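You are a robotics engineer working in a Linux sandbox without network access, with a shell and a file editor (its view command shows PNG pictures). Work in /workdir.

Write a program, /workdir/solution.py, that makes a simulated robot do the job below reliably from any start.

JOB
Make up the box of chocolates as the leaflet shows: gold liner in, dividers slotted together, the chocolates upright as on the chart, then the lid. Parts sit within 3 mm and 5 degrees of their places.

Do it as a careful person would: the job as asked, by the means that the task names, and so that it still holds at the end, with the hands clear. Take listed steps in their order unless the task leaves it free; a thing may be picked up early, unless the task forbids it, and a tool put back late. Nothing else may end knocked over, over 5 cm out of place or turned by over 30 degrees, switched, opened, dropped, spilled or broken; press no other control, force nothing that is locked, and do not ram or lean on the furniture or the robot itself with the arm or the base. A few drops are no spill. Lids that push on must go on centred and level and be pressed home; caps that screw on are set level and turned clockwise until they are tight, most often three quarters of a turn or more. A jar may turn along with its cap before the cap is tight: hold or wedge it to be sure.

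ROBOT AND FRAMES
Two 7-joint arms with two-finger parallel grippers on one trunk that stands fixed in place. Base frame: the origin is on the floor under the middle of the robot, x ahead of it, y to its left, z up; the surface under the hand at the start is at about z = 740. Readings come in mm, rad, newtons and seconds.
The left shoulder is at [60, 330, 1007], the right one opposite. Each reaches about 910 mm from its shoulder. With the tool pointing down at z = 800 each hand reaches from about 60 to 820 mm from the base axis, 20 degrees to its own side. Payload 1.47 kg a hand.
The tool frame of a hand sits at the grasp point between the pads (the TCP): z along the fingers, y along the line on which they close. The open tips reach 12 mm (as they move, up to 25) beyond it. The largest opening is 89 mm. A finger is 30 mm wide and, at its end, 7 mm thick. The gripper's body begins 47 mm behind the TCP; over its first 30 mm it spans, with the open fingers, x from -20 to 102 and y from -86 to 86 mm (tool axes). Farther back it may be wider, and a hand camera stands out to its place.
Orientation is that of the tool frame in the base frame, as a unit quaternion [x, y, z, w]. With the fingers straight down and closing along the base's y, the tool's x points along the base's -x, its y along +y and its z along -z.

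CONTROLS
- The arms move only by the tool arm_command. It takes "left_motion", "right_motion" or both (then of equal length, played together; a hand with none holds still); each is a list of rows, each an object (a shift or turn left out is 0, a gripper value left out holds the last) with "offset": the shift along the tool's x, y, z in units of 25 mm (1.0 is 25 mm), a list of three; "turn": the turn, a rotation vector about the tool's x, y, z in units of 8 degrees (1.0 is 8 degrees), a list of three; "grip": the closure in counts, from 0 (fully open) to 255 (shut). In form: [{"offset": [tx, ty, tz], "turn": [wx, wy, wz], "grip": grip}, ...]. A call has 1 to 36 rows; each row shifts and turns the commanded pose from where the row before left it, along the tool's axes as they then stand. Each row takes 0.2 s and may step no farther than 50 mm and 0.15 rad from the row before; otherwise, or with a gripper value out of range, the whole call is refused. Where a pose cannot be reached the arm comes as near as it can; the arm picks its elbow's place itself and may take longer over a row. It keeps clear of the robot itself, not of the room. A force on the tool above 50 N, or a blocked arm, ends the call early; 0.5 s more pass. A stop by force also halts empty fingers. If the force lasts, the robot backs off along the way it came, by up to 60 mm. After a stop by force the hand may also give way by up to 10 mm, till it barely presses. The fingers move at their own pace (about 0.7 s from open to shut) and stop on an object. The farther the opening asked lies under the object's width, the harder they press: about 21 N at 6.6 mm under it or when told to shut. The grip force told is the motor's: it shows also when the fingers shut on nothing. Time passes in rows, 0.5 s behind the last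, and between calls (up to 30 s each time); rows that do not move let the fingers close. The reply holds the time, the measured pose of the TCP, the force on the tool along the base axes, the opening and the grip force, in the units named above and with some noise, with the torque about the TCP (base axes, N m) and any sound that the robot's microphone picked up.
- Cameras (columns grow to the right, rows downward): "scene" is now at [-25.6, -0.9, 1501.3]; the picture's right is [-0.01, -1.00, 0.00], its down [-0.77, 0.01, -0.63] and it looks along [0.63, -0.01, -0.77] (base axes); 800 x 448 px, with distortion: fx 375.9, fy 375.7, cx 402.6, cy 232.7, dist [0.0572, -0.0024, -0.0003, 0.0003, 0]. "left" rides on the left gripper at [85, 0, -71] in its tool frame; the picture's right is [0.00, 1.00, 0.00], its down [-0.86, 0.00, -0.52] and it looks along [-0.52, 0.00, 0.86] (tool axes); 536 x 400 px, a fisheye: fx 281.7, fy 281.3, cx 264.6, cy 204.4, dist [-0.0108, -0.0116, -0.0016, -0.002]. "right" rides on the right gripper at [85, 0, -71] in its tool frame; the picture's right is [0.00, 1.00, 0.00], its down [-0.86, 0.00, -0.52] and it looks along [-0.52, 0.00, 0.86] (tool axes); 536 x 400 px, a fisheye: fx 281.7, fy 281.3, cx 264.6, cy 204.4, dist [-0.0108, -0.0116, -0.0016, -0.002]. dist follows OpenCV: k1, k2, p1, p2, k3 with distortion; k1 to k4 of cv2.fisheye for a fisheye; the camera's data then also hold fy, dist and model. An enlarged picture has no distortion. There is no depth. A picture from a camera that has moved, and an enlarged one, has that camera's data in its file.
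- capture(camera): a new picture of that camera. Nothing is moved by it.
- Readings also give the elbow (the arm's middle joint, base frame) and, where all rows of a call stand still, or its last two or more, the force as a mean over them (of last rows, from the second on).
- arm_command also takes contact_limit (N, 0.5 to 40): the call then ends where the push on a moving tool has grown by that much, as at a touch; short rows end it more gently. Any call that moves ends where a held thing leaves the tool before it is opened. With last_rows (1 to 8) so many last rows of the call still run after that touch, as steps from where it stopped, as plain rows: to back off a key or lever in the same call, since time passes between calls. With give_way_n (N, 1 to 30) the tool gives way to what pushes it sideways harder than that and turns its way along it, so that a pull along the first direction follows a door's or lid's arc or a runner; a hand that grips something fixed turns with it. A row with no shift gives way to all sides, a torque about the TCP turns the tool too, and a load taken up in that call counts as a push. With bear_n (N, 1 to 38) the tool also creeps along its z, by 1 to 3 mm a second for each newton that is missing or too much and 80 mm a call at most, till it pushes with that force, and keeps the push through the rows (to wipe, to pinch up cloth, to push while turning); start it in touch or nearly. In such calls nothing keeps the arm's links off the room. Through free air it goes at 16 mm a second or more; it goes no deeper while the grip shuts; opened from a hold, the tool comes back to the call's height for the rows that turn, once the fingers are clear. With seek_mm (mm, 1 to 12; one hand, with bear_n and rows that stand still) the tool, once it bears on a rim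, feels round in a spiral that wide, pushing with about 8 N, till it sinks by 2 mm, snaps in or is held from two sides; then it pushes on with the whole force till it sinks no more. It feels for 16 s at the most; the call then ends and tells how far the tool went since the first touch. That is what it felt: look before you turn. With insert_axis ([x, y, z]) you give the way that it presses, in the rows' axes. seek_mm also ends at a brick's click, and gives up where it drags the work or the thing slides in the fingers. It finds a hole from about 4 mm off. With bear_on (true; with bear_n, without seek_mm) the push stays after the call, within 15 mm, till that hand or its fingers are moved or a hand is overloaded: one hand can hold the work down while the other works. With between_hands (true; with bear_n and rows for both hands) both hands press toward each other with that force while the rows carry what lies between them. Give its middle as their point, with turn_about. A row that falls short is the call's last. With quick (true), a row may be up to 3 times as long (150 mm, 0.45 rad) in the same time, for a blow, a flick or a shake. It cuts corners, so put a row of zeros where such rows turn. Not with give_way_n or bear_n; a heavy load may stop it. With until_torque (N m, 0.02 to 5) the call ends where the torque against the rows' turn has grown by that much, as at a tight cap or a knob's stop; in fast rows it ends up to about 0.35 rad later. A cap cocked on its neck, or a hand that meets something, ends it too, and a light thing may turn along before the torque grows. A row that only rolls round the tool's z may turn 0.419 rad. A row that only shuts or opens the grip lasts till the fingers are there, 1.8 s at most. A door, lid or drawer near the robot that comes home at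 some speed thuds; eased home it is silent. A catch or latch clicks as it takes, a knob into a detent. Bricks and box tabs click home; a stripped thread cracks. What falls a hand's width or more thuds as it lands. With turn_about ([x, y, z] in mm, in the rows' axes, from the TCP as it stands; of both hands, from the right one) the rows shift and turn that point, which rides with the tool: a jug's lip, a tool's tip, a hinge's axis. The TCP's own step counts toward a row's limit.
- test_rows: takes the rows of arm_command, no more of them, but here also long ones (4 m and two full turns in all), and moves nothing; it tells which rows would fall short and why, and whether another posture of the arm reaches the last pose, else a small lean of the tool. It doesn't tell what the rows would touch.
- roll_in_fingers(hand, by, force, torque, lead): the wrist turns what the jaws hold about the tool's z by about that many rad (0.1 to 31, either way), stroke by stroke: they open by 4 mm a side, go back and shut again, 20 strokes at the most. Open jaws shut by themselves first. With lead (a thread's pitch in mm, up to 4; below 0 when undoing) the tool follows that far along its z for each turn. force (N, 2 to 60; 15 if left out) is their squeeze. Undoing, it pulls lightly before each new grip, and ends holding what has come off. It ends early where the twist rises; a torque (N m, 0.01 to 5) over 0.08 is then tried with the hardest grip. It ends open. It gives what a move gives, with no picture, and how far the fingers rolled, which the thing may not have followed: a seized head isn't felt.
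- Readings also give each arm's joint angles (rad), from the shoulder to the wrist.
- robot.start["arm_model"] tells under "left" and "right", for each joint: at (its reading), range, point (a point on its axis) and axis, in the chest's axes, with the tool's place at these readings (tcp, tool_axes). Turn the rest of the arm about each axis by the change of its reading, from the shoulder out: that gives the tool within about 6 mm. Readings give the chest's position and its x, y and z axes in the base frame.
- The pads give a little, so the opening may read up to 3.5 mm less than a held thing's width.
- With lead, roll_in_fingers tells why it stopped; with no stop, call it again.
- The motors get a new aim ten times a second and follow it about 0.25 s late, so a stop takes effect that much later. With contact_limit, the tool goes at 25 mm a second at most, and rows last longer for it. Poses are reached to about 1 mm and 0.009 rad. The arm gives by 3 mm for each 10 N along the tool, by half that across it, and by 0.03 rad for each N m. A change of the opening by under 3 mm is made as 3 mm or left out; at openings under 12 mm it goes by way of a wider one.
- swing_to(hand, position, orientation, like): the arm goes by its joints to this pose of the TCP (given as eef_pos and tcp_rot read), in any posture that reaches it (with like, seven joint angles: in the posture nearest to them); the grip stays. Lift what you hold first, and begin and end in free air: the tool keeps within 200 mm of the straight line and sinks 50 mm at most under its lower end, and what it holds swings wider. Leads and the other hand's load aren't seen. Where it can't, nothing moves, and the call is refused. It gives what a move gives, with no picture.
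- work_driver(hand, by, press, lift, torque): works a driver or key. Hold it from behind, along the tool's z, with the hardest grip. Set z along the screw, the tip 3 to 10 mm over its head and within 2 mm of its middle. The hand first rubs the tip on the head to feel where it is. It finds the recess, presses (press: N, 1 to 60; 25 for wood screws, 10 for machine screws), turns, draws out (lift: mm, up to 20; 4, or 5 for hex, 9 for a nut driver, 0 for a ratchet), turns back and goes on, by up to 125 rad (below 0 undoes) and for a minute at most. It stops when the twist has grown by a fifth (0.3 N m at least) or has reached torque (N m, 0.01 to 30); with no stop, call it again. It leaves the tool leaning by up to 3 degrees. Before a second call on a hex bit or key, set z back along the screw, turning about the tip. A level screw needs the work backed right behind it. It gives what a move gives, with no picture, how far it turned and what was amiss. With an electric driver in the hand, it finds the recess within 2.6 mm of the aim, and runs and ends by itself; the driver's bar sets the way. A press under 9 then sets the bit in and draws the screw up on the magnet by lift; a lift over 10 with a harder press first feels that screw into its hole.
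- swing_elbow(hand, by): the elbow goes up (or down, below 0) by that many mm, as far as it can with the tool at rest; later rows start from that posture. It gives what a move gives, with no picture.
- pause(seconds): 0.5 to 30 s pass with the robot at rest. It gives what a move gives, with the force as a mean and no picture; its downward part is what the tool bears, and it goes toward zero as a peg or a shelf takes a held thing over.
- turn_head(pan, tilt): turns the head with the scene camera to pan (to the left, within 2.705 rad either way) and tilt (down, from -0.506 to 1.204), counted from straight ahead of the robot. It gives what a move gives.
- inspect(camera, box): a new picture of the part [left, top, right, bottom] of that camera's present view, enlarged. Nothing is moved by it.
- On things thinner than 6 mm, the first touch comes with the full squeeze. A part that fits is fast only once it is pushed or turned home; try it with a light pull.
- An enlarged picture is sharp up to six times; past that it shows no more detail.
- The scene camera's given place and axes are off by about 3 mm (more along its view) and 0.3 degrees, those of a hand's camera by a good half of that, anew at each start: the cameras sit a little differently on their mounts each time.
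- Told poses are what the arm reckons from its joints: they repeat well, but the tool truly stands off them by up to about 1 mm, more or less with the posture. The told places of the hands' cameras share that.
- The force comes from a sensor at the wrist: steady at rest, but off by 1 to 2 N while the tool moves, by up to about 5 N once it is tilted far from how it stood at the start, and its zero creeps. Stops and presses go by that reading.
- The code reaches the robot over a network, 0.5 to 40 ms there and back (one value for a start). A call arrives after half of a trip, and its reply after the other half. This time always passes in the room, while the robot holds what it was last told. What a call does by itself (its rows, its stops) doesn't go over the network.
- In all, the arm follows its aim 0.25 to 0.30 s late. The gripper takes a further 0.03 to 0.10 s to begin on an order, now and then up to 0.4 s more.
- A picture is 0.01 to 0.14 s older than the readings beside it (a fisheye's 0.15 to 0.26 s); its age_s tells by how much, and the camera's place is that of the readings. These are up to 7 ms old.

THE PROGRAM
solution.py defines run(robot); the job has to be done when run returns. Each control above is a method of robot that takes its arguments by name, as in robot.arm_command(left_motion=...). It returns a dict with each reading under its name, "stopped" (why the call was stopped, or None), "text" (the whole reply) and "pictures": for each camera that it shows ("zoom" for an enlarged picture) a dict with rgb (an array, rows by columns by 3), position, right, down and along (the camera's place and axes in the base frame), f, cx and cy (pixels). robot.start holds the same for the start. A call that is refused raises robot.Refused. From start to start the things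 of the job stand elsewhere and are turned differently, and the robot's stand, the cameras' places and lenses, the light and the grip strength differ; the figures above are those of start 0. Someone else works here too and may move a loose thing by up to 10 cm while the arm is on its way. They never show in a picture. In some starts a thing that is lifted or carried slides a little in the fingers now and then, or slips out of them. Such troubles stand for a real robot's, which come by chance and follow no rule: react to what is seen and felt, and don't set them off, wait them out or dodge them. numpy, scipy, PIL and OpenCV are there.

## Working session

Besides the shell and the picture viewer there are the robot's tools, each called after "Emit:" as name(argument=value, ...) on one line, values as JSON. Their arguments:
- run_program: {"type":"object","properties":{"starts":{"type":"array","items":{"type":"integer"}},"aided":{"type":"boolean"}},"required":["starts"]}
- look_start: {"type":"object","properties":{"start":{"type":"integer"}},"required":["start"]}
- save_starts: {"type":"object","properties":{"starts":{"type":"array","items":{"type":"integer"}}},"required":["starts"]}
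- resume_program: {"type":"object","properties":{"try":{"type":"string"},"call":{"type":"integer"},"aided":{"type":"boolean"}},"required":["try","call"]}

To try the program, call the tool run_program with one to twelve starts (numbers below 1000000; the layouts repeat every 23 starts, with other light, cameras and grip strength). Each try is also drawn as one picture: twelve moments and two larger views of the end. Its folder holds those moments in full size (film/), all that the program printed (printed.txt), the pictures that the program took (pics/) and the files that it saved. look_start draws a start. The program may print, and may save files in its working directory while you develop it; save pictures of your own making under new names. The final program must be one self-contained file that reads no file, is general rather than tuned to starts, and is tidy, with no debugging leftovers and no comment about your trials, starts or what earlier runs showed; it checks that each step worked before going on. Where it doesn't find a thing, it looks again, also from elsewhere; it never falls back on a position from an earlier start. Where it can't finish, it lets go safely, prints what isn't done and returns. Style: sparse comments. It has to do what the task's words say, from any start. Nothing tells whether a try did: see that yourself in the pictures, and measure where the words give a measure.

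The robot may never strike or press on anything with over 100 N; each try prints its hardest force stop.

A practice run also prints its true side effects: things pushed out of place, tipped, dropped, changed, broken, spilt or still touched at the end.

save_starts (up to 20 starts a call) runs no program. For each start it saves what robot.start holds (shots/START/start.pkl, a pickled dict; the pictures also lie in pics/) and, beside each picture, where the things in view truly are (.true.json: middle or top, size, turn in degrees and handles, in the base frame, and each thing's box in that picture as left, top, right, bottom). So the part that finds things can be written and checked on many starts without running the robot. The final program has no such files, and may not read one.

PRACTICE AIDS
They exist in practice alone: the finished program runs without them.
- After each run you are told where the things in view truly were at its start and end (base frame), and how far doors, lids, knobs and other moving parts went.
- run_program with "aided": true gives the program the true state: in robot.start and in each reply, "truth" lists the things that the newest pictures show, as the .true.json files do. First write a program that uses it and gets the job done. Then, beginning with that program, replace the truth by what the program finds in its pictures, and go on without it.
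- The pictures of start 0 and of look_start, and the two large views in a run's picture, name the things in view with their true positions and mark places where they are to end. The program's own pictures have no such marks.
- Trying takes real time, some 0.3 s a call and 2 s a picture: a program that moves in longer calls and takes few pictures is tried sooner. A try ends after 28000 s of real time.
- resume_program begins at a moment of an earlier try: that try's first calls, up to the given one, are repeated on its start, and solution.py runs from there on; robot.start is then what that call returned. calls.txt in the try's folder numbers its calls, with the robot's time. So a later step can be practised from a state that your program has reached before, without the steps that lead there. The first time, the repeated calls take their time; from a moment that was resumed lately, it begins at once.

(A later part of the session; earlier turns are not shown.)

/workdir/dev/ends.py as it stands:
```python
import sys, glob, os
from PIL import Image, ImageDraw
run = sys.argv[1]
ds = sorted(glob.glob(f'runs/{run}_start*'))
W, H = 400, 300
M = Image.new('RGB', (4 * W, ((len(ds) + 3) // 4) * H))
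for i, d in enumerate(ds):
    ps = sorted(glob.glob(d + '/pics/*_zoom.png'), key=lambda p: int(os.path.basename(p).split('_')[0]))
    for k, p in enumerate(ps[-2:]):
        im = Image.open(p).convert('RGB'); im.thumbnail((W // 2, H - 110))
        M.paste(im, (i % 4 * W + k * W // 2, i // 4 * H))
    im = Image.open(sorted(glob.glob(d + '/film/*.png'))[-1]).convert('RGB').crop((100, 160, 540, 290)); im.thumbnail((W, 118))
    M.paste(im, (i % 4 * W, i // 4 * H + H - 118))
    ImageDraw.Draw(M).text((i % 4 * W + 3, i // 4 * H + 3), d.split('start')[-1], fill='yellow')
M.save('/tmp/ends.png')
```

View /tmp/opens.png

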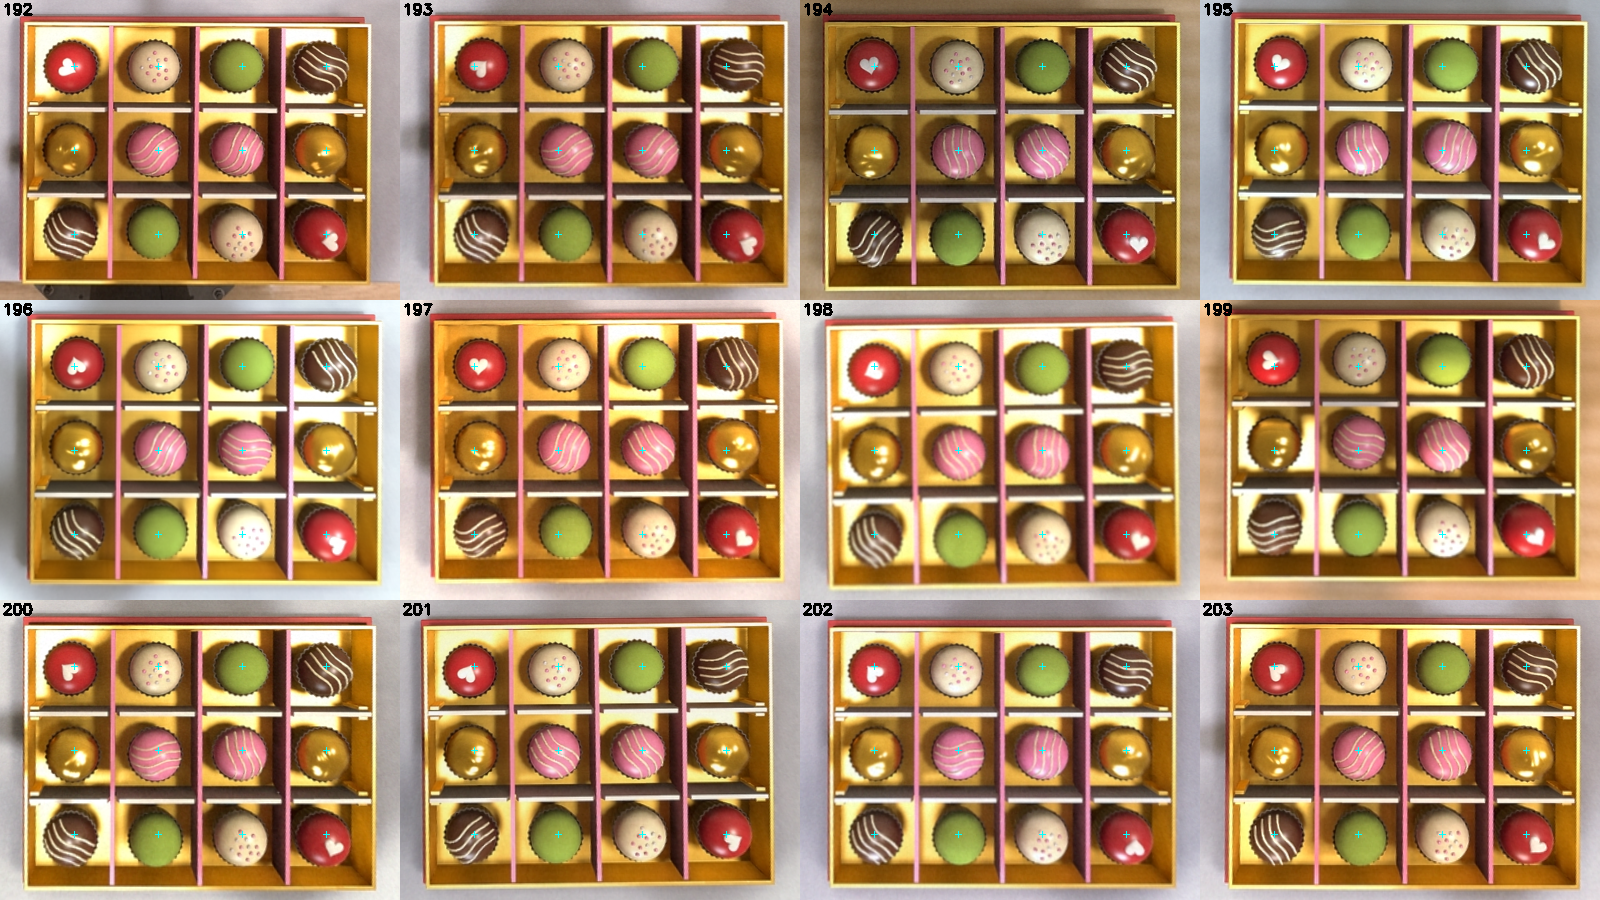

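Emit:
run_program(starts=[204,205,206,207,208,209,210,211,212,213,214])

```text
start 204: the program ran to its end; ended at 880 s after 616 calls; force stops 0; side effects: none; picture: runs/054_start204/film.png
truly, at the start (base frame, mm): red box bottom middle [430.0, -83.0, 752.0], turned -174.0 degrees; gold liner middle [797.0, 270.0, 758.0], turned -23.0 degrees; long divider middle [620.0, -330.0, 762.0], turned -90.0 degrees; long divider middle [650.0, -330.0, 762.0], turned -90.0 degrees; short divider middle [530.0, -330.0, 762.0], turned -90.0 degrees; short divider middle [560.0, -330.0, 762.0], turned -90.0 degrees; short divider middle [590.0, -330.0, 762.0], turned -90.0 degrees; raspberry chocolate middle [622.0, 165.0, 758.0], turned 18.0 degrees; white chocolate middle [437.0, 211.0, 750.0], turned -152.0 degrees; green tea chocolate middle [463.0, 116.0, 754.0], turned 158.0 degrees; dark chocolate middle [560.0, 325.0, 758.0], turned -90.0 degrees; gold foil chocolate middle [491.0, 67.0, 758.0], turned 169.0 degrees; strawberry chocolate middle [462.0, 318.0, 754.0], turned 15.0 degrees; strawberry chocolate middle [544.0, 193.0, 758.0], turned 64.0 degrees; gold foil chocolate middle [733.0, 30.0, 760.0], turned -108.0 degrees; dark chocolate middle [654.0, 333.0, 758.0], turned 172.0 degrees
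truly, at the end (base frame, mm): red box bottom middle [380.0, -70.0, 746.0], turned -90.0 degrees; gold liner middle [380.0, -71.0, 753.0], turned -91.0 degrees; long divider middle [360.0, -70.0, 755.0], turned 90.0 degrees; long divider middle [402.0, -71.0, 755.0], turned 89.0 degrees; short divider middle [381.0, -29.0, 755.0], turned -1.0 degrees; short divider middle [380.0, -112.0, 755.0], turned 0.0 degrees; short divider middle [381.0, -71.0, 755.0], turned 0.0 degrees; raspberry chocolate middle [338.0, -134.0, 756.0], turned -23.0 degrees; white chocolate middle [423.0, -50.0, 756.0], turned 177.0 degrees; green tea chocolate middle [422.0, -93.0, 756.0], turned 112.0 degrees; dark chocolate middle [339.0, -8.0, 756.0], turned -140.0 degrees; gold foil chocolate middle [381.0, -8.0, 756.0], turned -175.0 degrees; strawberry chocolate middle [380.0, -92.0, 756.0], turned -40.0 degrees; strawberry chocolate middle [381.0, -50.0, 756.0], turned 30.0 degrees; gold foil chocolate middle [379.0, -133.0, 756.0], turned -136.0 degrees; dark chocolate middle [421.0, -134.0, 756.0], turned 115.0 degrees
The box is made up.

start 205: the program ran to its end; ended at 1025 s after 690 calls; force stops 0; side effects: none; picture: runs/054_start205/film.png
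truly, at the start (base frame, mm): red box bottom middle [599.0, -77.0, 754.0], turned -29.0 degrees; gold liner middle [837.0, 180.0, 758.0], turned -90.0 degrees; long divider middle [720.0, -330.0, 762.0], turned -90.0 degrees; long divider middle [750.0, -330.0, 762.0], turned -90.0 degrees; short divider middle [630.0, -330.0, 762.0], turned -90.0 degrees; short divider middle [660.0, -330.0, 762.0], turned -90.0 degrees; short divider middle [690.0, -330.0, 762.0], turned -90.0 degrees; raspberry chocolate middle [612.0, 166.0, 758.0], turned -57.0 degrees; white chocolate middle [546.0, 213.0, 750.0], turned -10.0 degrees; green tea chocolate middle [563.0, 65.0, 754.0], turned 66.0 degrees; dark chocolate middle [606.0, 355.0, 758.0], turned 114.0 degrees; gold foil chocolate middle [621.0, 111.0, 758.0], turned -45.0 degrees; strawberry chocolate middle [657.0, 254.0, 758.0], turned 3.0 degrees; strawberry chocolate middle [607.0, 301.0, 758.0], turned 87.0 degrees; gold foil chocolate middle [863.0, -161.0, 760.0], turned -39.0 degrees; dark chocolate middle [797.0, 321.0, 758.0], turned 110.0 degrees
truly, at the end (base frame, mm): red box bottom middle [452.0, 1.0, 746.0], turned 90.0 degrees; gold liner middle [452.0, 1.0, 753.0], turned -90.0 degrees; long divider middle [431.0, 1.0, 755.0], turned -90.0 degrees; long divider middle [473.0, 1.0, 755.0], turned -90.0 degrees; short divider middle [452.0, 44.0, 755.0], turned 180.0 degrees; short divider middle [452.0, -41.0, 755.0], turned 180.0 degrees; short divider middle [452.0, 2.0, 755.0], turned 180.0 degrees; raspberry chocolate middle [494.0, 63.0, 756.0], turned -71.0 degrees; white chocolate middle [493.0, 22.0, 756.0], turned -29.0 degrees; green tea chocolate middle [494.0, -20.0, 756.0],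 turned 18.0 degrees; dark chocolate middle [410.0, 64.0, 756.0], turned 78.0 degrees; gold foil chocolate middle [452.0, 64.0, 756.0], turned -62.0 degrees; strawberry chocolate middle [452.0, 22.0, 756.0], turned -27.0 degrees; strawberry chocolate middle [452.0, -20.0, 756.0], turned 47.0 degrees; gold foil chocolate middle [451.0, -62.0, 756.0], turned -22.0 degrees; dark chocolate middle [494.0, -62.0, 756.0], turned 68.0 degrees
The box is made up.

start 206: the program ran to its end; ended at 928 s after 640 calls; force stops 0; side effects: none; picture: runs/054_start206/film.png
truly, at the start (base frame, mm): red box bottom middle [625.0, -42.0, 754.0], turned 1.0 degrees; gold liner middle [805.0, 291.0, 758.0], turned 18.0 degrees; long divider middle [670.0, -280.0, 762.0], turned -90.0 degrees; long divider middle [700.0, -280.0, 762.0], turned -90.0 degrees; short divider middle [580.0, -280.0, 762.0], turned -90.0 degrees; short divider middle [610.0, -280.0, 762.0], turned -90.0 degrees; short divider middle [640.0, -280.0, 762.0], turned -90.0 degrees; raspberry chocolate middle [587.0, 116.0, 758.0], turned -130.0 degrees; white chocolate middle [481.0, 297.0, 750.0], turned -25.0 degrees; green tea chocolate middle [611.0, 66.0, 758.0], turned 142.0 degrees; dark chocolate middle [585.0, 393.0, 758.0], turned 71.0 degrees; gold foil chocolate middle [495.0, 77.0, 750.0], turned 77.0 degrees; strawberry chocolate middle [664.0, 242.0, 758.0], turned -2.0 degrees; strawberry chocolate middle [561.0, 277.0, 758.0], turned 38.0 degrees; gold foil chocolate middle [743.0, 91.0, 758.0], turned -125.0 degrees; dark chocolate middle [670.0, 375.0, 758.0], turned -90.0 degrees
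truly, at the end (base frame, mm): red box bottom middle [435.0, -48.0, 746.0], turned 90.0 degrees; gold liner middle [434.0, -48.0, 753.0], turned 90.0 degrees; long divider middle [413.0, -48.0, 755.0], turned -90.0 degrees; long divider middle [455.0, -48.0, 755.0], turned -90.0 degrees; short divider middle [435.0, -6.0, 755.0], turned 180.0 degrees; short divider middle [435.0, -89.0, 755.0], turned 180.0 degrees; short divider middle [434.0, -48.0, 755.0], turned 180.0 degrees; raspberry chocolate middle [477.0, 16.0, 756.0], turned -146.0 degrees; white chocolate middle [476.0, -26.0, 756.0], turned -63.0 degrees; green tea chocolate middle [477.0, -68.0, 756.0], turned 138.0 degrees; dark chocolate middle [392.0, 15.0, 756.0], turned 30.0 degrees; gold foil chocolate middle [434.0, 15.0, 756.0], turned 74.0 degrees; strawberry chocolate middle [434.0, -69.0, 756.0], turned -45.0 degrees; strawberry chocolate middle [434.0, -26.0, 756.0], turned 3.0 degrees; dark chocolate middle [475.0, -110.0, 756.0], turned -141.0 degrees; green tea chocolate middle [393.0, -27.0, 756.0], turned -38.0 degrees
Looking again, as the chocolate is not in the fingers.
The box is made up.

start 207: the program ran to its end; ended at 1006 s after 705 calls; force stops 0; side effects: none; picture: runs/054_start207/film.png
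truly, at the start (base frame, mm): red box bottom middle [499.0, 7.0, 753.0], turned 82.0 degrees; gold liner middle [787.0, 230.0, 758.0], turned -90.0 degrees; long divider middle [670.0, -280.0, 762.0], turned -90.0 degrees; long divider middle [700.0, -280.0, 762.0], turned -90.0 degrees; short divider middle [580.0, -280.0, 762.0], turned -90.0 degrees; short divider middle [610.0, -280.0, 762.0], turned -90.0 degrees; short divider middle [640.0, -280.0, 762.0], turned -90.0 degrees; raspberry chocolate middle [651.0, 54.0, 758.0], turned -113.0 degrees; white chocolate middle [516.0, 249.0, 755.0], turned 143.0 degrees; green tea chocolate middle [539.0, 163.0, 758.0], turned -77.0 degrees; dark chocolate middle [610.0, 375.0, 758.0], turned -90.0 degrees; gold foil chocolate middle [452.0, 161.0, 750.0], turned 92.0 degrees; strawberry chocolate middle [516.0, 341.0, 755.0], turned -76.0 degrees; strawberry chocolate middle [569.0, 318.0, 758.0], turned -116.0 degrees; gold foil chocolate middle [764.0, 14.0, 760.0], turned 50.0 degrees; dark chocolate middle [750.0, 384.0, 758.0], turned -42.0 degrees
truly, at the end (base frame, mm): red box bottom middle [434.0, 1.0, 746.0], turned 90.0 degrees; gold liner middle [434.0, 1.0, 753.0], turned -90.0 degrees; long divider middle [413.0, 1.0, 755.0], turned -90.0 degrees; long divider middle [455.0, 1.0, 755.0], turned -90.0 degrees; short divider middle [434.0, 43.0, 755.0], turned -180.0 degrees; short divider middle [434.0, -40.0, 755.0], turned 180.0 degrees; short divider middle [434.0, 1.0, 755.0], turned -180.0 degrees; raspberry chocolate middle [475.0, 64.0, 756.0], turned -114.0 degrees; white chocolate middle [475.0, 22.0, 756.0], turned 116.0 degrees; green tea chocolate middle [392.0, 21.0, 756.0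], turned -102.0 degrees; dark chocolate middle [391.0, 64.0, 756.0], turned -121.0 degrees; gold foil chocolate middle [433.0, 64.0, 756.0], turned 83.0 degrees; strawberry chocolate middle [434.0, -21.0, 756.0], turned -121.0 degrees; strawberry chocolate middle [434.0, 21.0, 756.0], turned -156.0 degrees; dark chocolate middle [476.0, -62.0, 756.0], turned -79.0 degrees; green tea chocolate middle [476.0, -20.0, 756.0], turned 39.0 degrees
Looking again, as a chocolate is not where it was.
The box is made up.

start 208: the program ran to its end; ended at 869 s after 612 calls; force stops 0; side effects: none; picture: runs/054_start208/film.png
truly, at the start (base frame, mm): red box bottom middle [636.0, 4.0, 756.0], turned 18.0 degrees; gold liner middle [787.0, 280.0, 758.0], turned -90.0 degrees; long divider middle [670.0, -230.0, 762.0], turned -90.0 degrees; long divider middle [700.0, -230.0, 762.0], turned -90.0 degrees; short divider middle [580.0, -230.0, 762.0], turned -90.0 degrees; short divider middle [610.0, -230.0, 762.0], turned -90.0 degrees; short divider middle [640.0, -230.0, 762.0], turned -90.0 degrees; raspberry chocolate middle [628.0, 194.0, 758.0], turned 77.0 degrees; white chocolate middle [670.0, 404.0, 758.0], turned -121.0 degrees; green tea chocolate middle [383.0, 161.0, 750.0], turned 4.0 degrees; dark chocolate middle [551.0, 436.0, 758.0], turned 90.0 degrees; gold foil chocolate middle [673.0, 272.0, 758.0], turned -154.0 degrees; strawberry chocolate middle [579.0, 287.0, 758.0], turned -122.0 degrees; strawberry chocolate middle [516.0, 350.0, 755.0], turned 119.0 degrees; gold foil chocolate middle [816.0, -93.0, 758.0], turned -54.0 degrees; dark chocolate middle [724.0, 406.0, 758.0], turned 62.0 degrees
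truly, at the end (base frame, mm): red box bottom middle [434.0, 0.0, 746.0], turned 90.0 degrees; gold liner middle [434.0, 0.0, 753.0], turned -90.0 degrees; long divider middle [413.0, 0.0, 755.0], turned -90.0 degrees; long divider middle [455.0, 0.0, 755.0], turned -90.0 degrees; short divider middle [434.0, 42.0, 755.0], turned 180.0 degrees; short divider middle [434.0, -42.0, 755.0], turned 180.0 degrees; short divider middle [434.0, 0.0, 755.0], turned -180.0 degrees; raspberry chocolate middle [477.0, 62.0, 756.0], turned 58.0 degrees; white chocolate middle [392.0, -22.0, 756.0], turned -179.0 degrees; green tea chocolate middle [477.0, -23.0, 756.0], turned -8.0 degrees; dark chocolate middle [391.0, 63.0, 756.0], turned 45.0 degrees; gold foil chocolate middle [434.0, 63.0, 756.0], turned 179.0 degrees; strawberry chocolate middle [434.0, 20.0, 756.0], turned -161.0 degrees; strawberry chocolate middle [434.0, -22.0, 756.0], turned 83.0 degrees; dark chocolate middle [475.0, -63.0, 756.0], turned 5.0 degrees; green tea chocolate middle [393.0, 20.0, 756.0], turned -11.0 degrees
The box is made up.

start 209: the program ran to its end; ended at 1133 s after 760 calls; force stops 0; side effects: none; picture: runs/054_start209/film.png
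truly, at the start (base frame, mm): red box bottom middle [554.0, -30.0, 753.0], turned 91.0 degrees; gold liner middle [905.0, 249.0, 758.0], turned 94.0 degrees; long divider middle [720.0, -330.0, 762.0], turned -90.0 degrees; long divider middle [750.0, -330.0, 762.0], turned -90.0 degrees; short divider middle [630.0, -330.0, 762.0], turned -90.0 degrees; short divider middle [660.0, -330.0, 762.0], turned -90.0 degrees; short divider middle [690.0, -330.0, 762.0], turned -90.0 degrees; raspberry chocolate middle [665.0, -69.0, 758.0], turned 51.0 degrees; white chocolate middle [579.0, 204.0, 758.0], turned 103.0 degrees; green tea chocolate middle [613.0, 99.0, 758.0], turned -65.0 degrees; dark chocolate middle [601.0, 347.0, 758.0], turned 50.0 degrees; gold foil chocolate middle [685.0, 83.0, 758.0], turned -73.0 degrees; strawberry chocolate middle [626.0, 266.0, 758.0], turned 140.0 degrees; strawberry chocolate middle [678.0, 278.0, 758.0], turned 105.0 degrees; gold foil chocolate middle [795.0, -177.0, 759.0], turned 157.0 degrees; dark chocolate middle [786.0, 298.0, 758.0], turned -40.0 degrees
truly, at the end (base frame, mm): red box bottom middle [453.0, -120.0, 746.0], turned 90.0 degrees; gold liner middle [453.0, -120.0, 753.0], turned 90.0 degrees; long divider middle [432.0, -121.0, 755.0], turned 90.0 degrees; long divider middle [474.0, -121.0, 755.0], turned 91.0 degrees; short divider middle [452.0, -79.0, 755.0], turned 1.0 degrees; short divider middle [454.0, -162.0, 755.0], turned 1.0 degrees; short divider middle [453.0, -121.0, 755.0], turned 1.0 degrees; raspberry chocolate middle [495.0, -57.0, 756.0], turned 59.0 degrees; white chocolate middle [495.0, -99.0, 756.0], turned 79.0 degrees; green tea chocolate middle [495.0, -141.0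, 756.0], turned -88.0 degrees; dark chocolate middle [411.0, -59.0, 756.0], turned 5.0 degrees; gold foil chocolate middle [452.0, -58.0, 756.0], turned -93.0 degrees; strawberry chocolate middle [452.0, -99.0, 756.0], turned 102.0 degrees; strawberry chocolate middle [453.0, -141.0, 756.0], turned 55.0 degrees; gold foil chocolate middle [454.0, -183.0, 756.0], turned 99.0 degrees; dark chocolate middle [496.0, -183.0, 756.0], turned -92.0 degrees
Looking again, as the long divider slipped in the fingers.
Looking again, as the chocolate slipped in the fingers.
The box is made up.

start 210: the program ran to its end; ended at 1124 s after 718 calls; force stops 0; side effects: none; picture: runs/054_start210/film.png
truly, at the start (base frame, mm): red box bottom middle [585.0, -70.0, 754.0], turned -90.0 degrees; gold liner middle [737.0, 180.0, 758.0], turned -90.0 degrees; long divider middle [620.0, -330.0, 762.0], turned -90.0 degrees; long divider middle [650.0, -330.0, 762.0], turned -90.0 degrees; short divider middle [530.0, -330.0, 762.0], turned -90.0 degrees; short divider middle [560.0, -330.0, 762.0], turned -90.0 degrees; short divider middle [590.0, -330.0, 762.0], turned -90.0 degrees; raspberry chocolate middle [423.0, 12.0, 753.0], turned 136.0 degrees; white chocolate middle [381.0, 217.0, 750.0], turned -146.0 degrees; green tea chocolate middle [513.0, 155.0, 758.0], turned -133.0 degrees; dark chocolate middle [560.0, 325.0, 758.0], turned -90.0 degrees; gold foil chocolate middle [390.0, 22.0, 750.0], turned -47.0 degrees; strawberry chocolate middle [569.0, 177.0, 758.0], turned -4.0 degrees; strawberry chocolate middle [631.0, 293.0, 758.0], turned -100.0 degrees; gold foil chocolate middle [737.0, -116.0, 760.0], turned -93.0 degrees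; dark chocolate middle [691.0, 332.0, 758.0], turned 69.0 degrees
truly, at the end (base frame, mm): red box bottom middle [567.0, 1.0, 754.0], turned -90.0 degrees; gold liner middle [568.0, 2.0, 761.0], turned -90.0 degrees; long divider middle [547.0, 2.0, 763.0], turned 90.0 degrees; long divider middle [589.0, 1.0, 763.0], turned 90.0 degrees; short divider middle [568.0, 43.0, 763.0], turned 180.0 degrees; short divider middle [568.0, -40.0, 763.0], turned 180.0 degrees; short divider middle [568.0, 1.0, 763.0], turned -1.0 degrees; raspberry chocolate middle [524.0, -62.0, 764.0], turned -111.0 degrees; white chocolate middle [526.0, -20.0, 764.0], turned -163.0 degrees; green tea chocolate middle [610.0, -20.0, 764.0], turned -147.0 degrees; dark chocolate middle [527.0, 64.0, 764.0], turned -120.0 degrees; gold foil chocolate middle [568.0, 64.0, 764.0], turned -32.0 degrees; strawberry chocolate middle [568.0, 23.0, 764.0], turned -18.0 degrees; strawberry chocolate middle [567.0, -20.0, 764.0], turned -133.0 degrees; green tea chocolate middle [526.0, 22.0, 764.0], turned -81.0 degrees; white chocolate middle [609.0, 23.0, 764.0], turned 78.0 degrees
Looking again, as a chocolate is not where it was.
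Looking again, as the fingers met something at the chocolate.
Looking again, as the left arm fell short.
Looking again, as the right arm fell short.
The box is made up.

start 211: the program ran to its end; ended at 990 s after 650 calls; force stops 0; side effects: none; picture: runs/054_start211/film.png
truly, at the start (base frame, mm): red box bottom middle [549.0, -104.0, 754.0], turned 167.0 degrees; gold liner middle [809.0, 242.0, 758.0], turned -177.0 degrees; long divider middle [620.0, -330.0, 762.0], turned -90.0 degrees; long divider middle [650.0, -330.0, 762.0], turned -90.0 degrees; short divider middle [530.0, -330.0, 762.0], turned -90.0 degrees; short divider middle [560.0, -330.0, 762.0], turned -90.0 degrees; short divider middle [590.0, -330.0, 762.0], turned -90.0 degrees; raspberry chocolate middle [539.0, 65.0, 758.0], turned 78.0 degrees; white chocolate middle [482.0, 181.0, 758.0], turned 84.0 degrees; green tea chocolate middle [590.0, 165.0, 758.0], turned -5.0 degrees; dark chocolate middle [515.0, 358.0, 758.0], turned -172.0 degrees; gold foil chocolate middle [540.0, 174.0, 758.0], turned 21.0 degrees; strawberry chocolate middle [511.0, 296.0, 758.0], turned -179.0 degrees; strawberry chocolate middle [613.0, 273.0, 758.0], turned 25.0 degrees; gold foil chocolate middle [627.0, 30.0, 758.0], turned 11.0 degrees; dark chocolate middle [605.0, 335.0, 758.0], turned 35.0 degrees
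truly, at the end (base frame, mm): red box bottom middle [566.0, -95.0, 754.0], turned -90.0 degrees; gold liner middle [565.0, -96.0, 761.0], turned 90.0 degrees; long divider middle [586.0, -96.0, 763.0], turned 90.0 degrees; long divider middle [544.0, -95.0, 763.0], turned -90.0 degrees; short divider middle [565.0, -137.0, 763.0], turned 0.0 degrees; short divider middle [565.0, -54.0, 763.0], turned -180.0 degrees; short divider middle [565.0, -95.0, 763.0], turned -180.0 degrees; raspberry chocolate middle [607.0, -32.0, 764.0], turned 71.0 degrees; white chocolate middle [607.0, -75.0, 764.0], turned 67.0 degrees; green tea chocolate middle [607.0, -118.0, 764.0], turned -24.0 degrees; dark chocolate middle [607.0, -159.0, 764.0], turned 137.0 degrees; gold foil chocolate middle [565.0, -159.0, 764.0], turned -9.0 degrees; strawberry chocolate middle [565.0, -117.0, 764.0], turned 145.0 degrees; strawberry chocolate middle [565.0, -75.0, 764.0], turned -6.0 degrees; gold foil chocolate middle [565.0, -33.0, 764.0], turned 5.0 degrees; dark chocolate middle [523.0, -33.0, 764.0], turned -7.0 degrees
The box is made up.

start 212: the program ran to its end; ended at 1154 s after 814 calls; force stops 0; side effects: none; picture: runs/054_start212/film.png
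truly, at the start (base frame, mm): red box bottom middle [581.0, 76.0, 754.0], turned 159.0 degrees; gold liner middle [787.0, 330.0, 758.0], turned -90.0 degrees; long divider middle [670.0, -180.0, 762.0], turned -90.0 degrees; long divider middle [700.0, -180.0, 762.0], turned -90.0 degrees; short divider middle [580.0, -180.0, 762.0], turned -90.0 degrees; short divider middle [610.0, -180.0, 762.0], turned -90.0 degrees; short divider middle [640.0, -180.0, 762.0], turned -90.0 degrees; raspberry chocolate middle [590.0, 312.0, 758.0], turned 117.0 degrees; white chocolate middle [637.0, 419.0, 758.0], turned 4.0 degrees; green tea chocolate middle [485.0, 275.0, 750.0], turned -36.0 degrees; dark chocolate middle [580.0, 496.0, 758.0], turned -60.0 degrees; gold foil chocolate middle [613.0, 249.0, 758.0], turned -50.0 degrees; strawberry chocolate middle [631.0, 362.0, 758.0], turned 100.0 degrees; strawberry chocolate middle [512.0, 350.0, 754.0], turned 99.0 degrees; gold foil chocolate middle [723.0, 34.0, 760.0], turned -47.0 degrees; dark chocolate middle [824.0, 449.0, 758.0], turned 157.0 degrees
truly, at the end (base frame, mm): red box bottom middle [435.0, 0.0, 746.0], turned 90.0 degrees; gold liner middle [435.0, 0.0, 753.0], turned -90.0 degrees; long divider middle [414.0, 0.0, 755.0], turned -90.0 degrees; long divider middle [456.0, 0.0, 755.0], turned -90.0 degrees; short divider middle [435.0, 42.0, 755.0], turned -180.0 degrees; short divider middle [435.0, -42.0, 755.0], turned -180.0 degrees; short divider middle [434.0, 0.0, 755.0], turned -180.0 degrees; raspberry chocolate middle [393.0, -63.0, 756.0], turned 70.0 degrees; white chocolate middle [393.0, -21.0, 756.0], turned -52.0 degrees; green tea chocolate middle [393.0, 20.0, 756.0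], turned 175.0 degrees; dark chocolate middle [393.0, 63.0, 756.0], turned -117.0 degrees; gold foil chocolate middle [435.0, -63.0, 756.0], turned -86.0 degrees; strawberry chocolate middle [435.0, -22.0, 756.0], turned 56.0 degrees; strawberry chocolate middle [435.0, 21.0, 756.0], turned 64.0 degrees; dark chocolate middle [477.0, -63.0, 756.0], turned 112.0 degrees; green tea chocolate middle [477.0, -20.0, 756.0], turned 123.0 degrees
Looking again, as the box slipped in the fingers.
Looking again, as the fingers met something at the chocolate.
Looking again, as the left arm fell short.
Looking again, as the chocolate slipped in the fingers.
Looking again, as a chocolate is not where it was.
The box is made up.

start 213: the program ran to its end; ended at 866 s after 609 calls; force stops 0; side effects: none; picture: runs/054_start213/film.png
truly, at the start (base frame, mm): red box bottom middle [590.0, -1.0, 754.0], turned -13.0 degrees; gold liner middle [787.0, 280.0, 758.0], turned -90.0 degrees; long divider middle [670.0, -230.0, 762.0], turned -90.0 degrees; long divider middle [700.0, -230.0, 762.0], turned -90.0 degrees; short divider middle [580.0, -230.0, 762.0], turned -90.0 degrees; short divider middle [610.0, -230.0, 762.0], turned -90.0 degrees; short divider middle [640.0, -230.0, 762.0], turned -90.0 degrees; raspberry chocolate middle [649.0, 266.0, 758.0], turned -11.0 degrees; white chocolate middle [571.0, 345.0, 758.0], turned -140.0 degrees; green tea chocolate middle [432.0, 100.0, 750.0], turned 65.0 degrees; dark chocolate middle [566.0, 457.0, 758.0], turned 3.0 degrees; gold foil chocolate middle [580.0, 155.0, 758.0], turned -15.0 degrees; strawberry chocolate middle [658.0, 372.0, 758.0], turned 57.0 degrees; strawberry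 chocolate middle [559.0, 292.0, 758.0], turned -164.0 degrees; gold foil chocolate middle [795.0, 120.0, 760.0], turned 79.0 degrees; dark chocolate middle [753.0, 442.0, 758.0], turned -27.0 degrees
truly, at the end (base frame, mm): red box bottom middle [434.0, -26.0, 746.0], turned -90.0 degrees; gold liner middle [433.0, -25.0, 753.0], turned -90.0 degrees; long divider middle [412.0, -25.0, 755.0], turned -90.0 degrees; long divider middle [454.0, -26.0, 755.0], turned -90.0 degrees; short divider middle [433.0, 16.0, 755.0], turned 180.0 degrees; short divider middle [433.0, -67.0, 755.0], turned 180.0 degrees; short divider middle [433.0, -25.0, 755.0], turned -180.0 degrees; raspberry chocolate middle [392.0, -88.0, 756.0], turned -57.0 degrees; white chocolate middle [475.0, -4.0, 756.0], turned 177.0 degrees; green tea chocolate middle [391.0, -4.0, 756.0], turned 58.0 degrees; dark chocolate middle [392.0, 38.0, 756.0], turned -50.0 degrees; gold foil chocolate middle [433.0, 37.0, 756.0], turned -34.0 degrees; strawberry chocolate middle [434.0, -46.0, 756.0], turned 7.0 degrees; strawberry chocolate middle [434.0, -4.0, 756.0], turned 153.0 degrees; gold foil chocolate middle [434.0, -88.0, 756.0], turned 48.0 degrees; dark chocolate middle [474.0, -88.0, 756.0], turned -80.0 degrees
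The box is made up.

start 214: the program ran to its end; ended at 891 s after 636 calls; force stops 0; side effects: none; picture: runs/054_start214/film.png
truly, at the start (base frame, mm): red box bottom middle [635.0, -20.0, 754.0], turned -90.0 degrees; gold liner middle [787.0, 230.0, 758.0], turned -90.0 degrees; long divider middle [670.0, -280.0, 762.0], turned -90.0 degrees; long divider middle [700.0, -280.0, 762.0], turned -90.0 degrees; short divider middle [580.0, -280.0, 762.0], turned -90.0 degrees; short divider middle [610.0, -280.0, 762.0], turned -90.0 degrees; short divider middle [640.0, -280.0, 762.0], turned -90.0 degrees; raspberry chocolate middle [592.0, 192.0, 758.0], turned -58.0 degrees; white chocolate middle [666.0, 286.0, 758.0], turned 162.0 degrees; green tea chocolate middle [538.0, 147.0, 758.0], turned 71.0 degrees; dark chocolate middle [620.0, 389.0, 758.0], turned -17.0 degrees; gold foil chocolate middle [491.0, -4.0, 750.0], turned -7.0 degrees; strawberry chocolate middle [675.0, 349.0, 758.0], turned 132.0 degrees; strawberry chocolate middle [552.0, 357.0, 758.0], turned -2.0 degrees; gold foil chocolate middle [769.0, -100.0, 760.0], turned 143.0 degrees; dark chocolate middle [727.0, 349.0, 758.0], turned 120.0 degrees
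truly, at the end (base frame, mm): red box bottom middle [386.0, 1.0, 746.0], turned -90.0 degrees; gold liner middle [386.0, 1.0, 753.0], turned -90.0 degrees; long divider middle [365.0, 1.0, 755.0], turned -90.0 degrees; long divider middle [407.0, 1.0, 755.0], turned -90.0 degrees; short divider middle [386.0, 43.0, 755.0], turned 180.0 degrees; short divider middle [385.0, -41.0, 755.0], turned 180.0 degrees; short divider middle [386.0, 1.0, 755.0], turned -180.0 degrees; raspberry chocolate middle [428.0, 63.0, 756.0], turned -78.0 degrees; white chocolate middle [344.0, -21.0, 756.0], turned 118.0 degrees; green tea chocolate middle [344.0, 22.0, 756.0], turned 41.0 degrees; dark chocolate middle [344.0, 64.0, 756.0], turned -60.0 degrees; gold foil chocolate middle [385.0, -62.0, 756.0], turned 1.0 degrees; strawberry chocolate middle [385.0, -21.0, 756.0], turned 82.0 degrees; strawberry chocolate middle [386.0, 22.0, 756.0], turned -49.0 degrees; dark chocolate middle [428.0, -62.0, 756.0], turned 78.0 degrees; green tea chocolate middle [428.0, -21.0, 756.0], turned -100.0 degrees
The box is made up.
```

```bash
cd /workdir; python3 dev/ends.py 054; python3 dev/opens.py 054 '{"204":[380,-70,746],"205":[452,1,746],"206":[435,-48,746],"207":[434,1,746],"208":[434,0,746],"209":[453,-120,746],"210":[567,1,754],"211":[566,-95,754],"212":[435,0,746],"213":[434,-26,746],"214":[386,1,746]}'; cat runs/05[34]_*/printed.txt | sort | uniq -c; grep -l slipped runs/05[34]_*/printed.txt | wc -l; grep -v "^[0-9]* [0-9.]* s [a-z_]*$" runs/054_start210/calls.txt | head; cmp solution.py runs/054_start214/solution.py && cmp solution.py runs/053_start192/solution.py && echo same; grep -n "open(\|pickle\|import " solution.py
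```

```text
      6 Looking again, as a chocolate is not where it was.
      2 Looking again, as no hand can take the short divider.
      1 Looking again, as the box is not in the fingers.
      1 Looking again, as the box slipped in the fingers.
      2 Looking again, as the chocolate is not in the fingers.
      9 Looking again, as the chocolate slipped in the fingers.
      2 Looking again, as the fingers met something at the chocolate.
      2 Looking again, as the left arm fell short.
      1 Looking again, as the lid slipped in the fingers.
      2 Looking again, as the long divider slipped in the fingers.
      1 Looking again, as the long divider was askew in the fingers.
      1 Looking again, as the right arm fell short.
      4 Looking again, as the short divider slipped in the fingers.
     23 The box is made up.
7
same
2:import contextlib
3:import functools
5:import cv2
6:import numpy as np
7:from scipy import ndimage, optimize, spatial
8:from scipy.spatial.transform import Rotation
2096:    def reopen(self):
2107:            self.reopen()
```

View /tmp/opens.png

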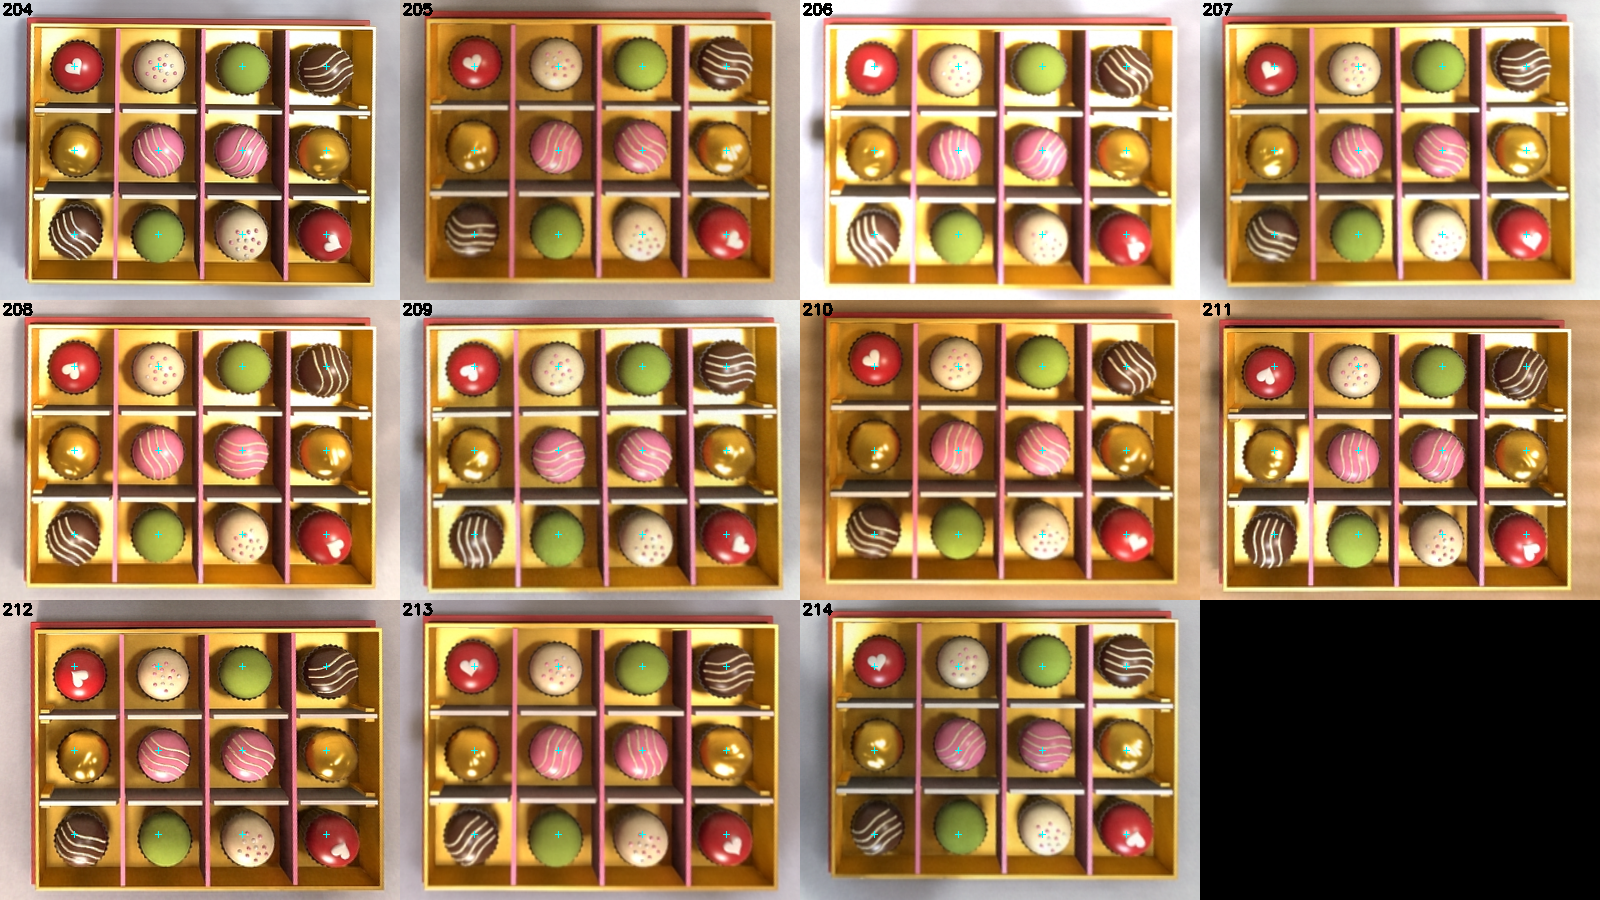

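View /tmp/ends.png

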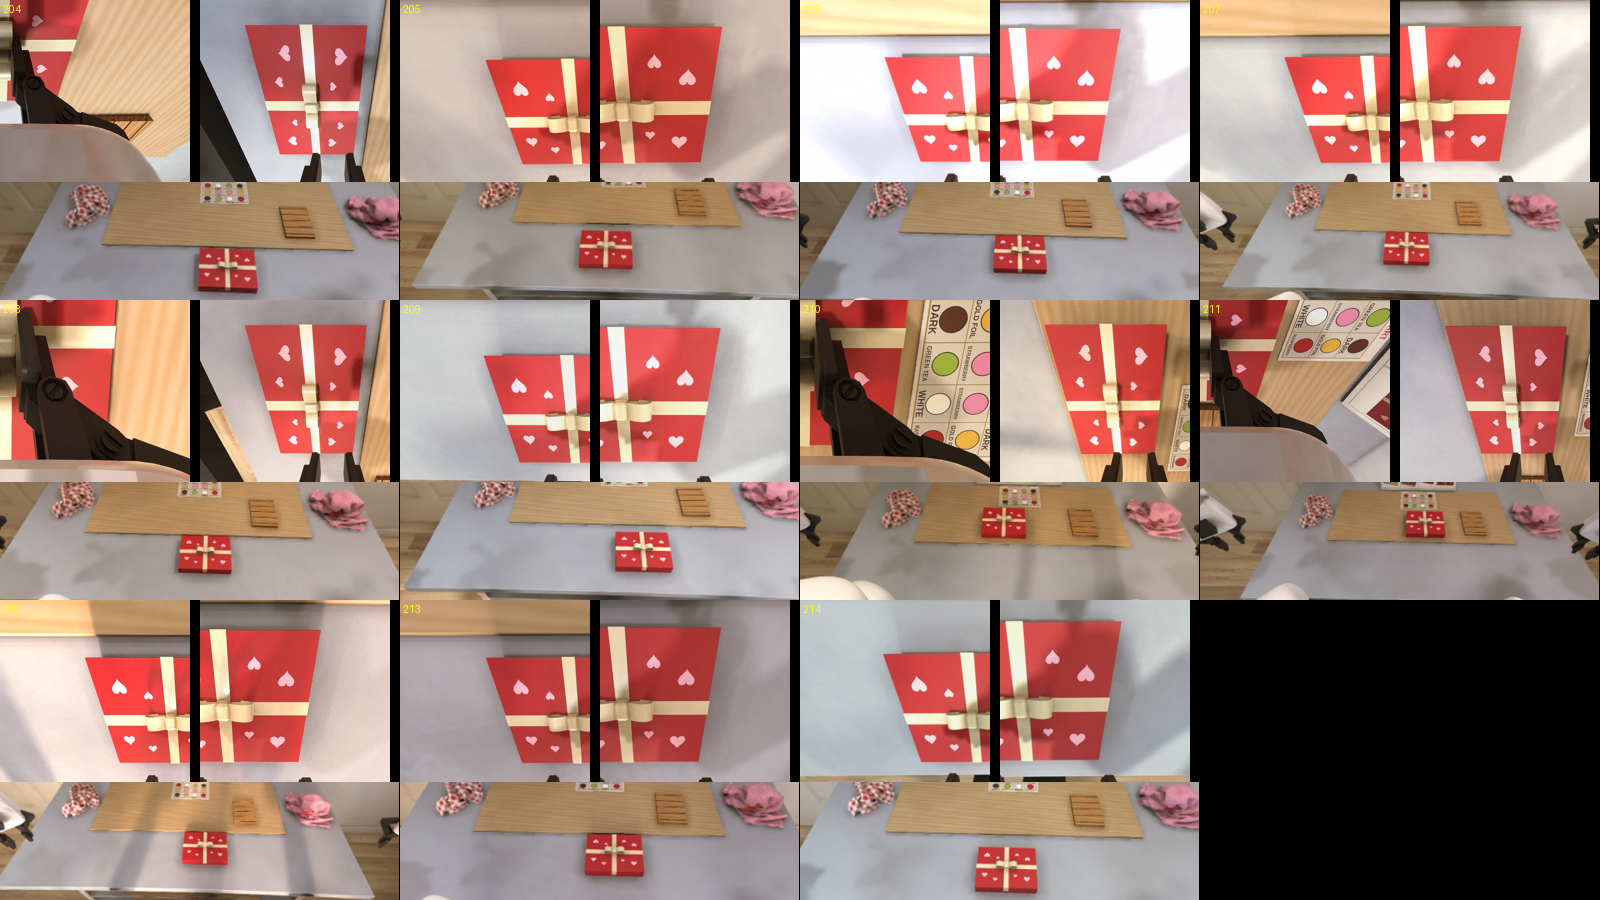

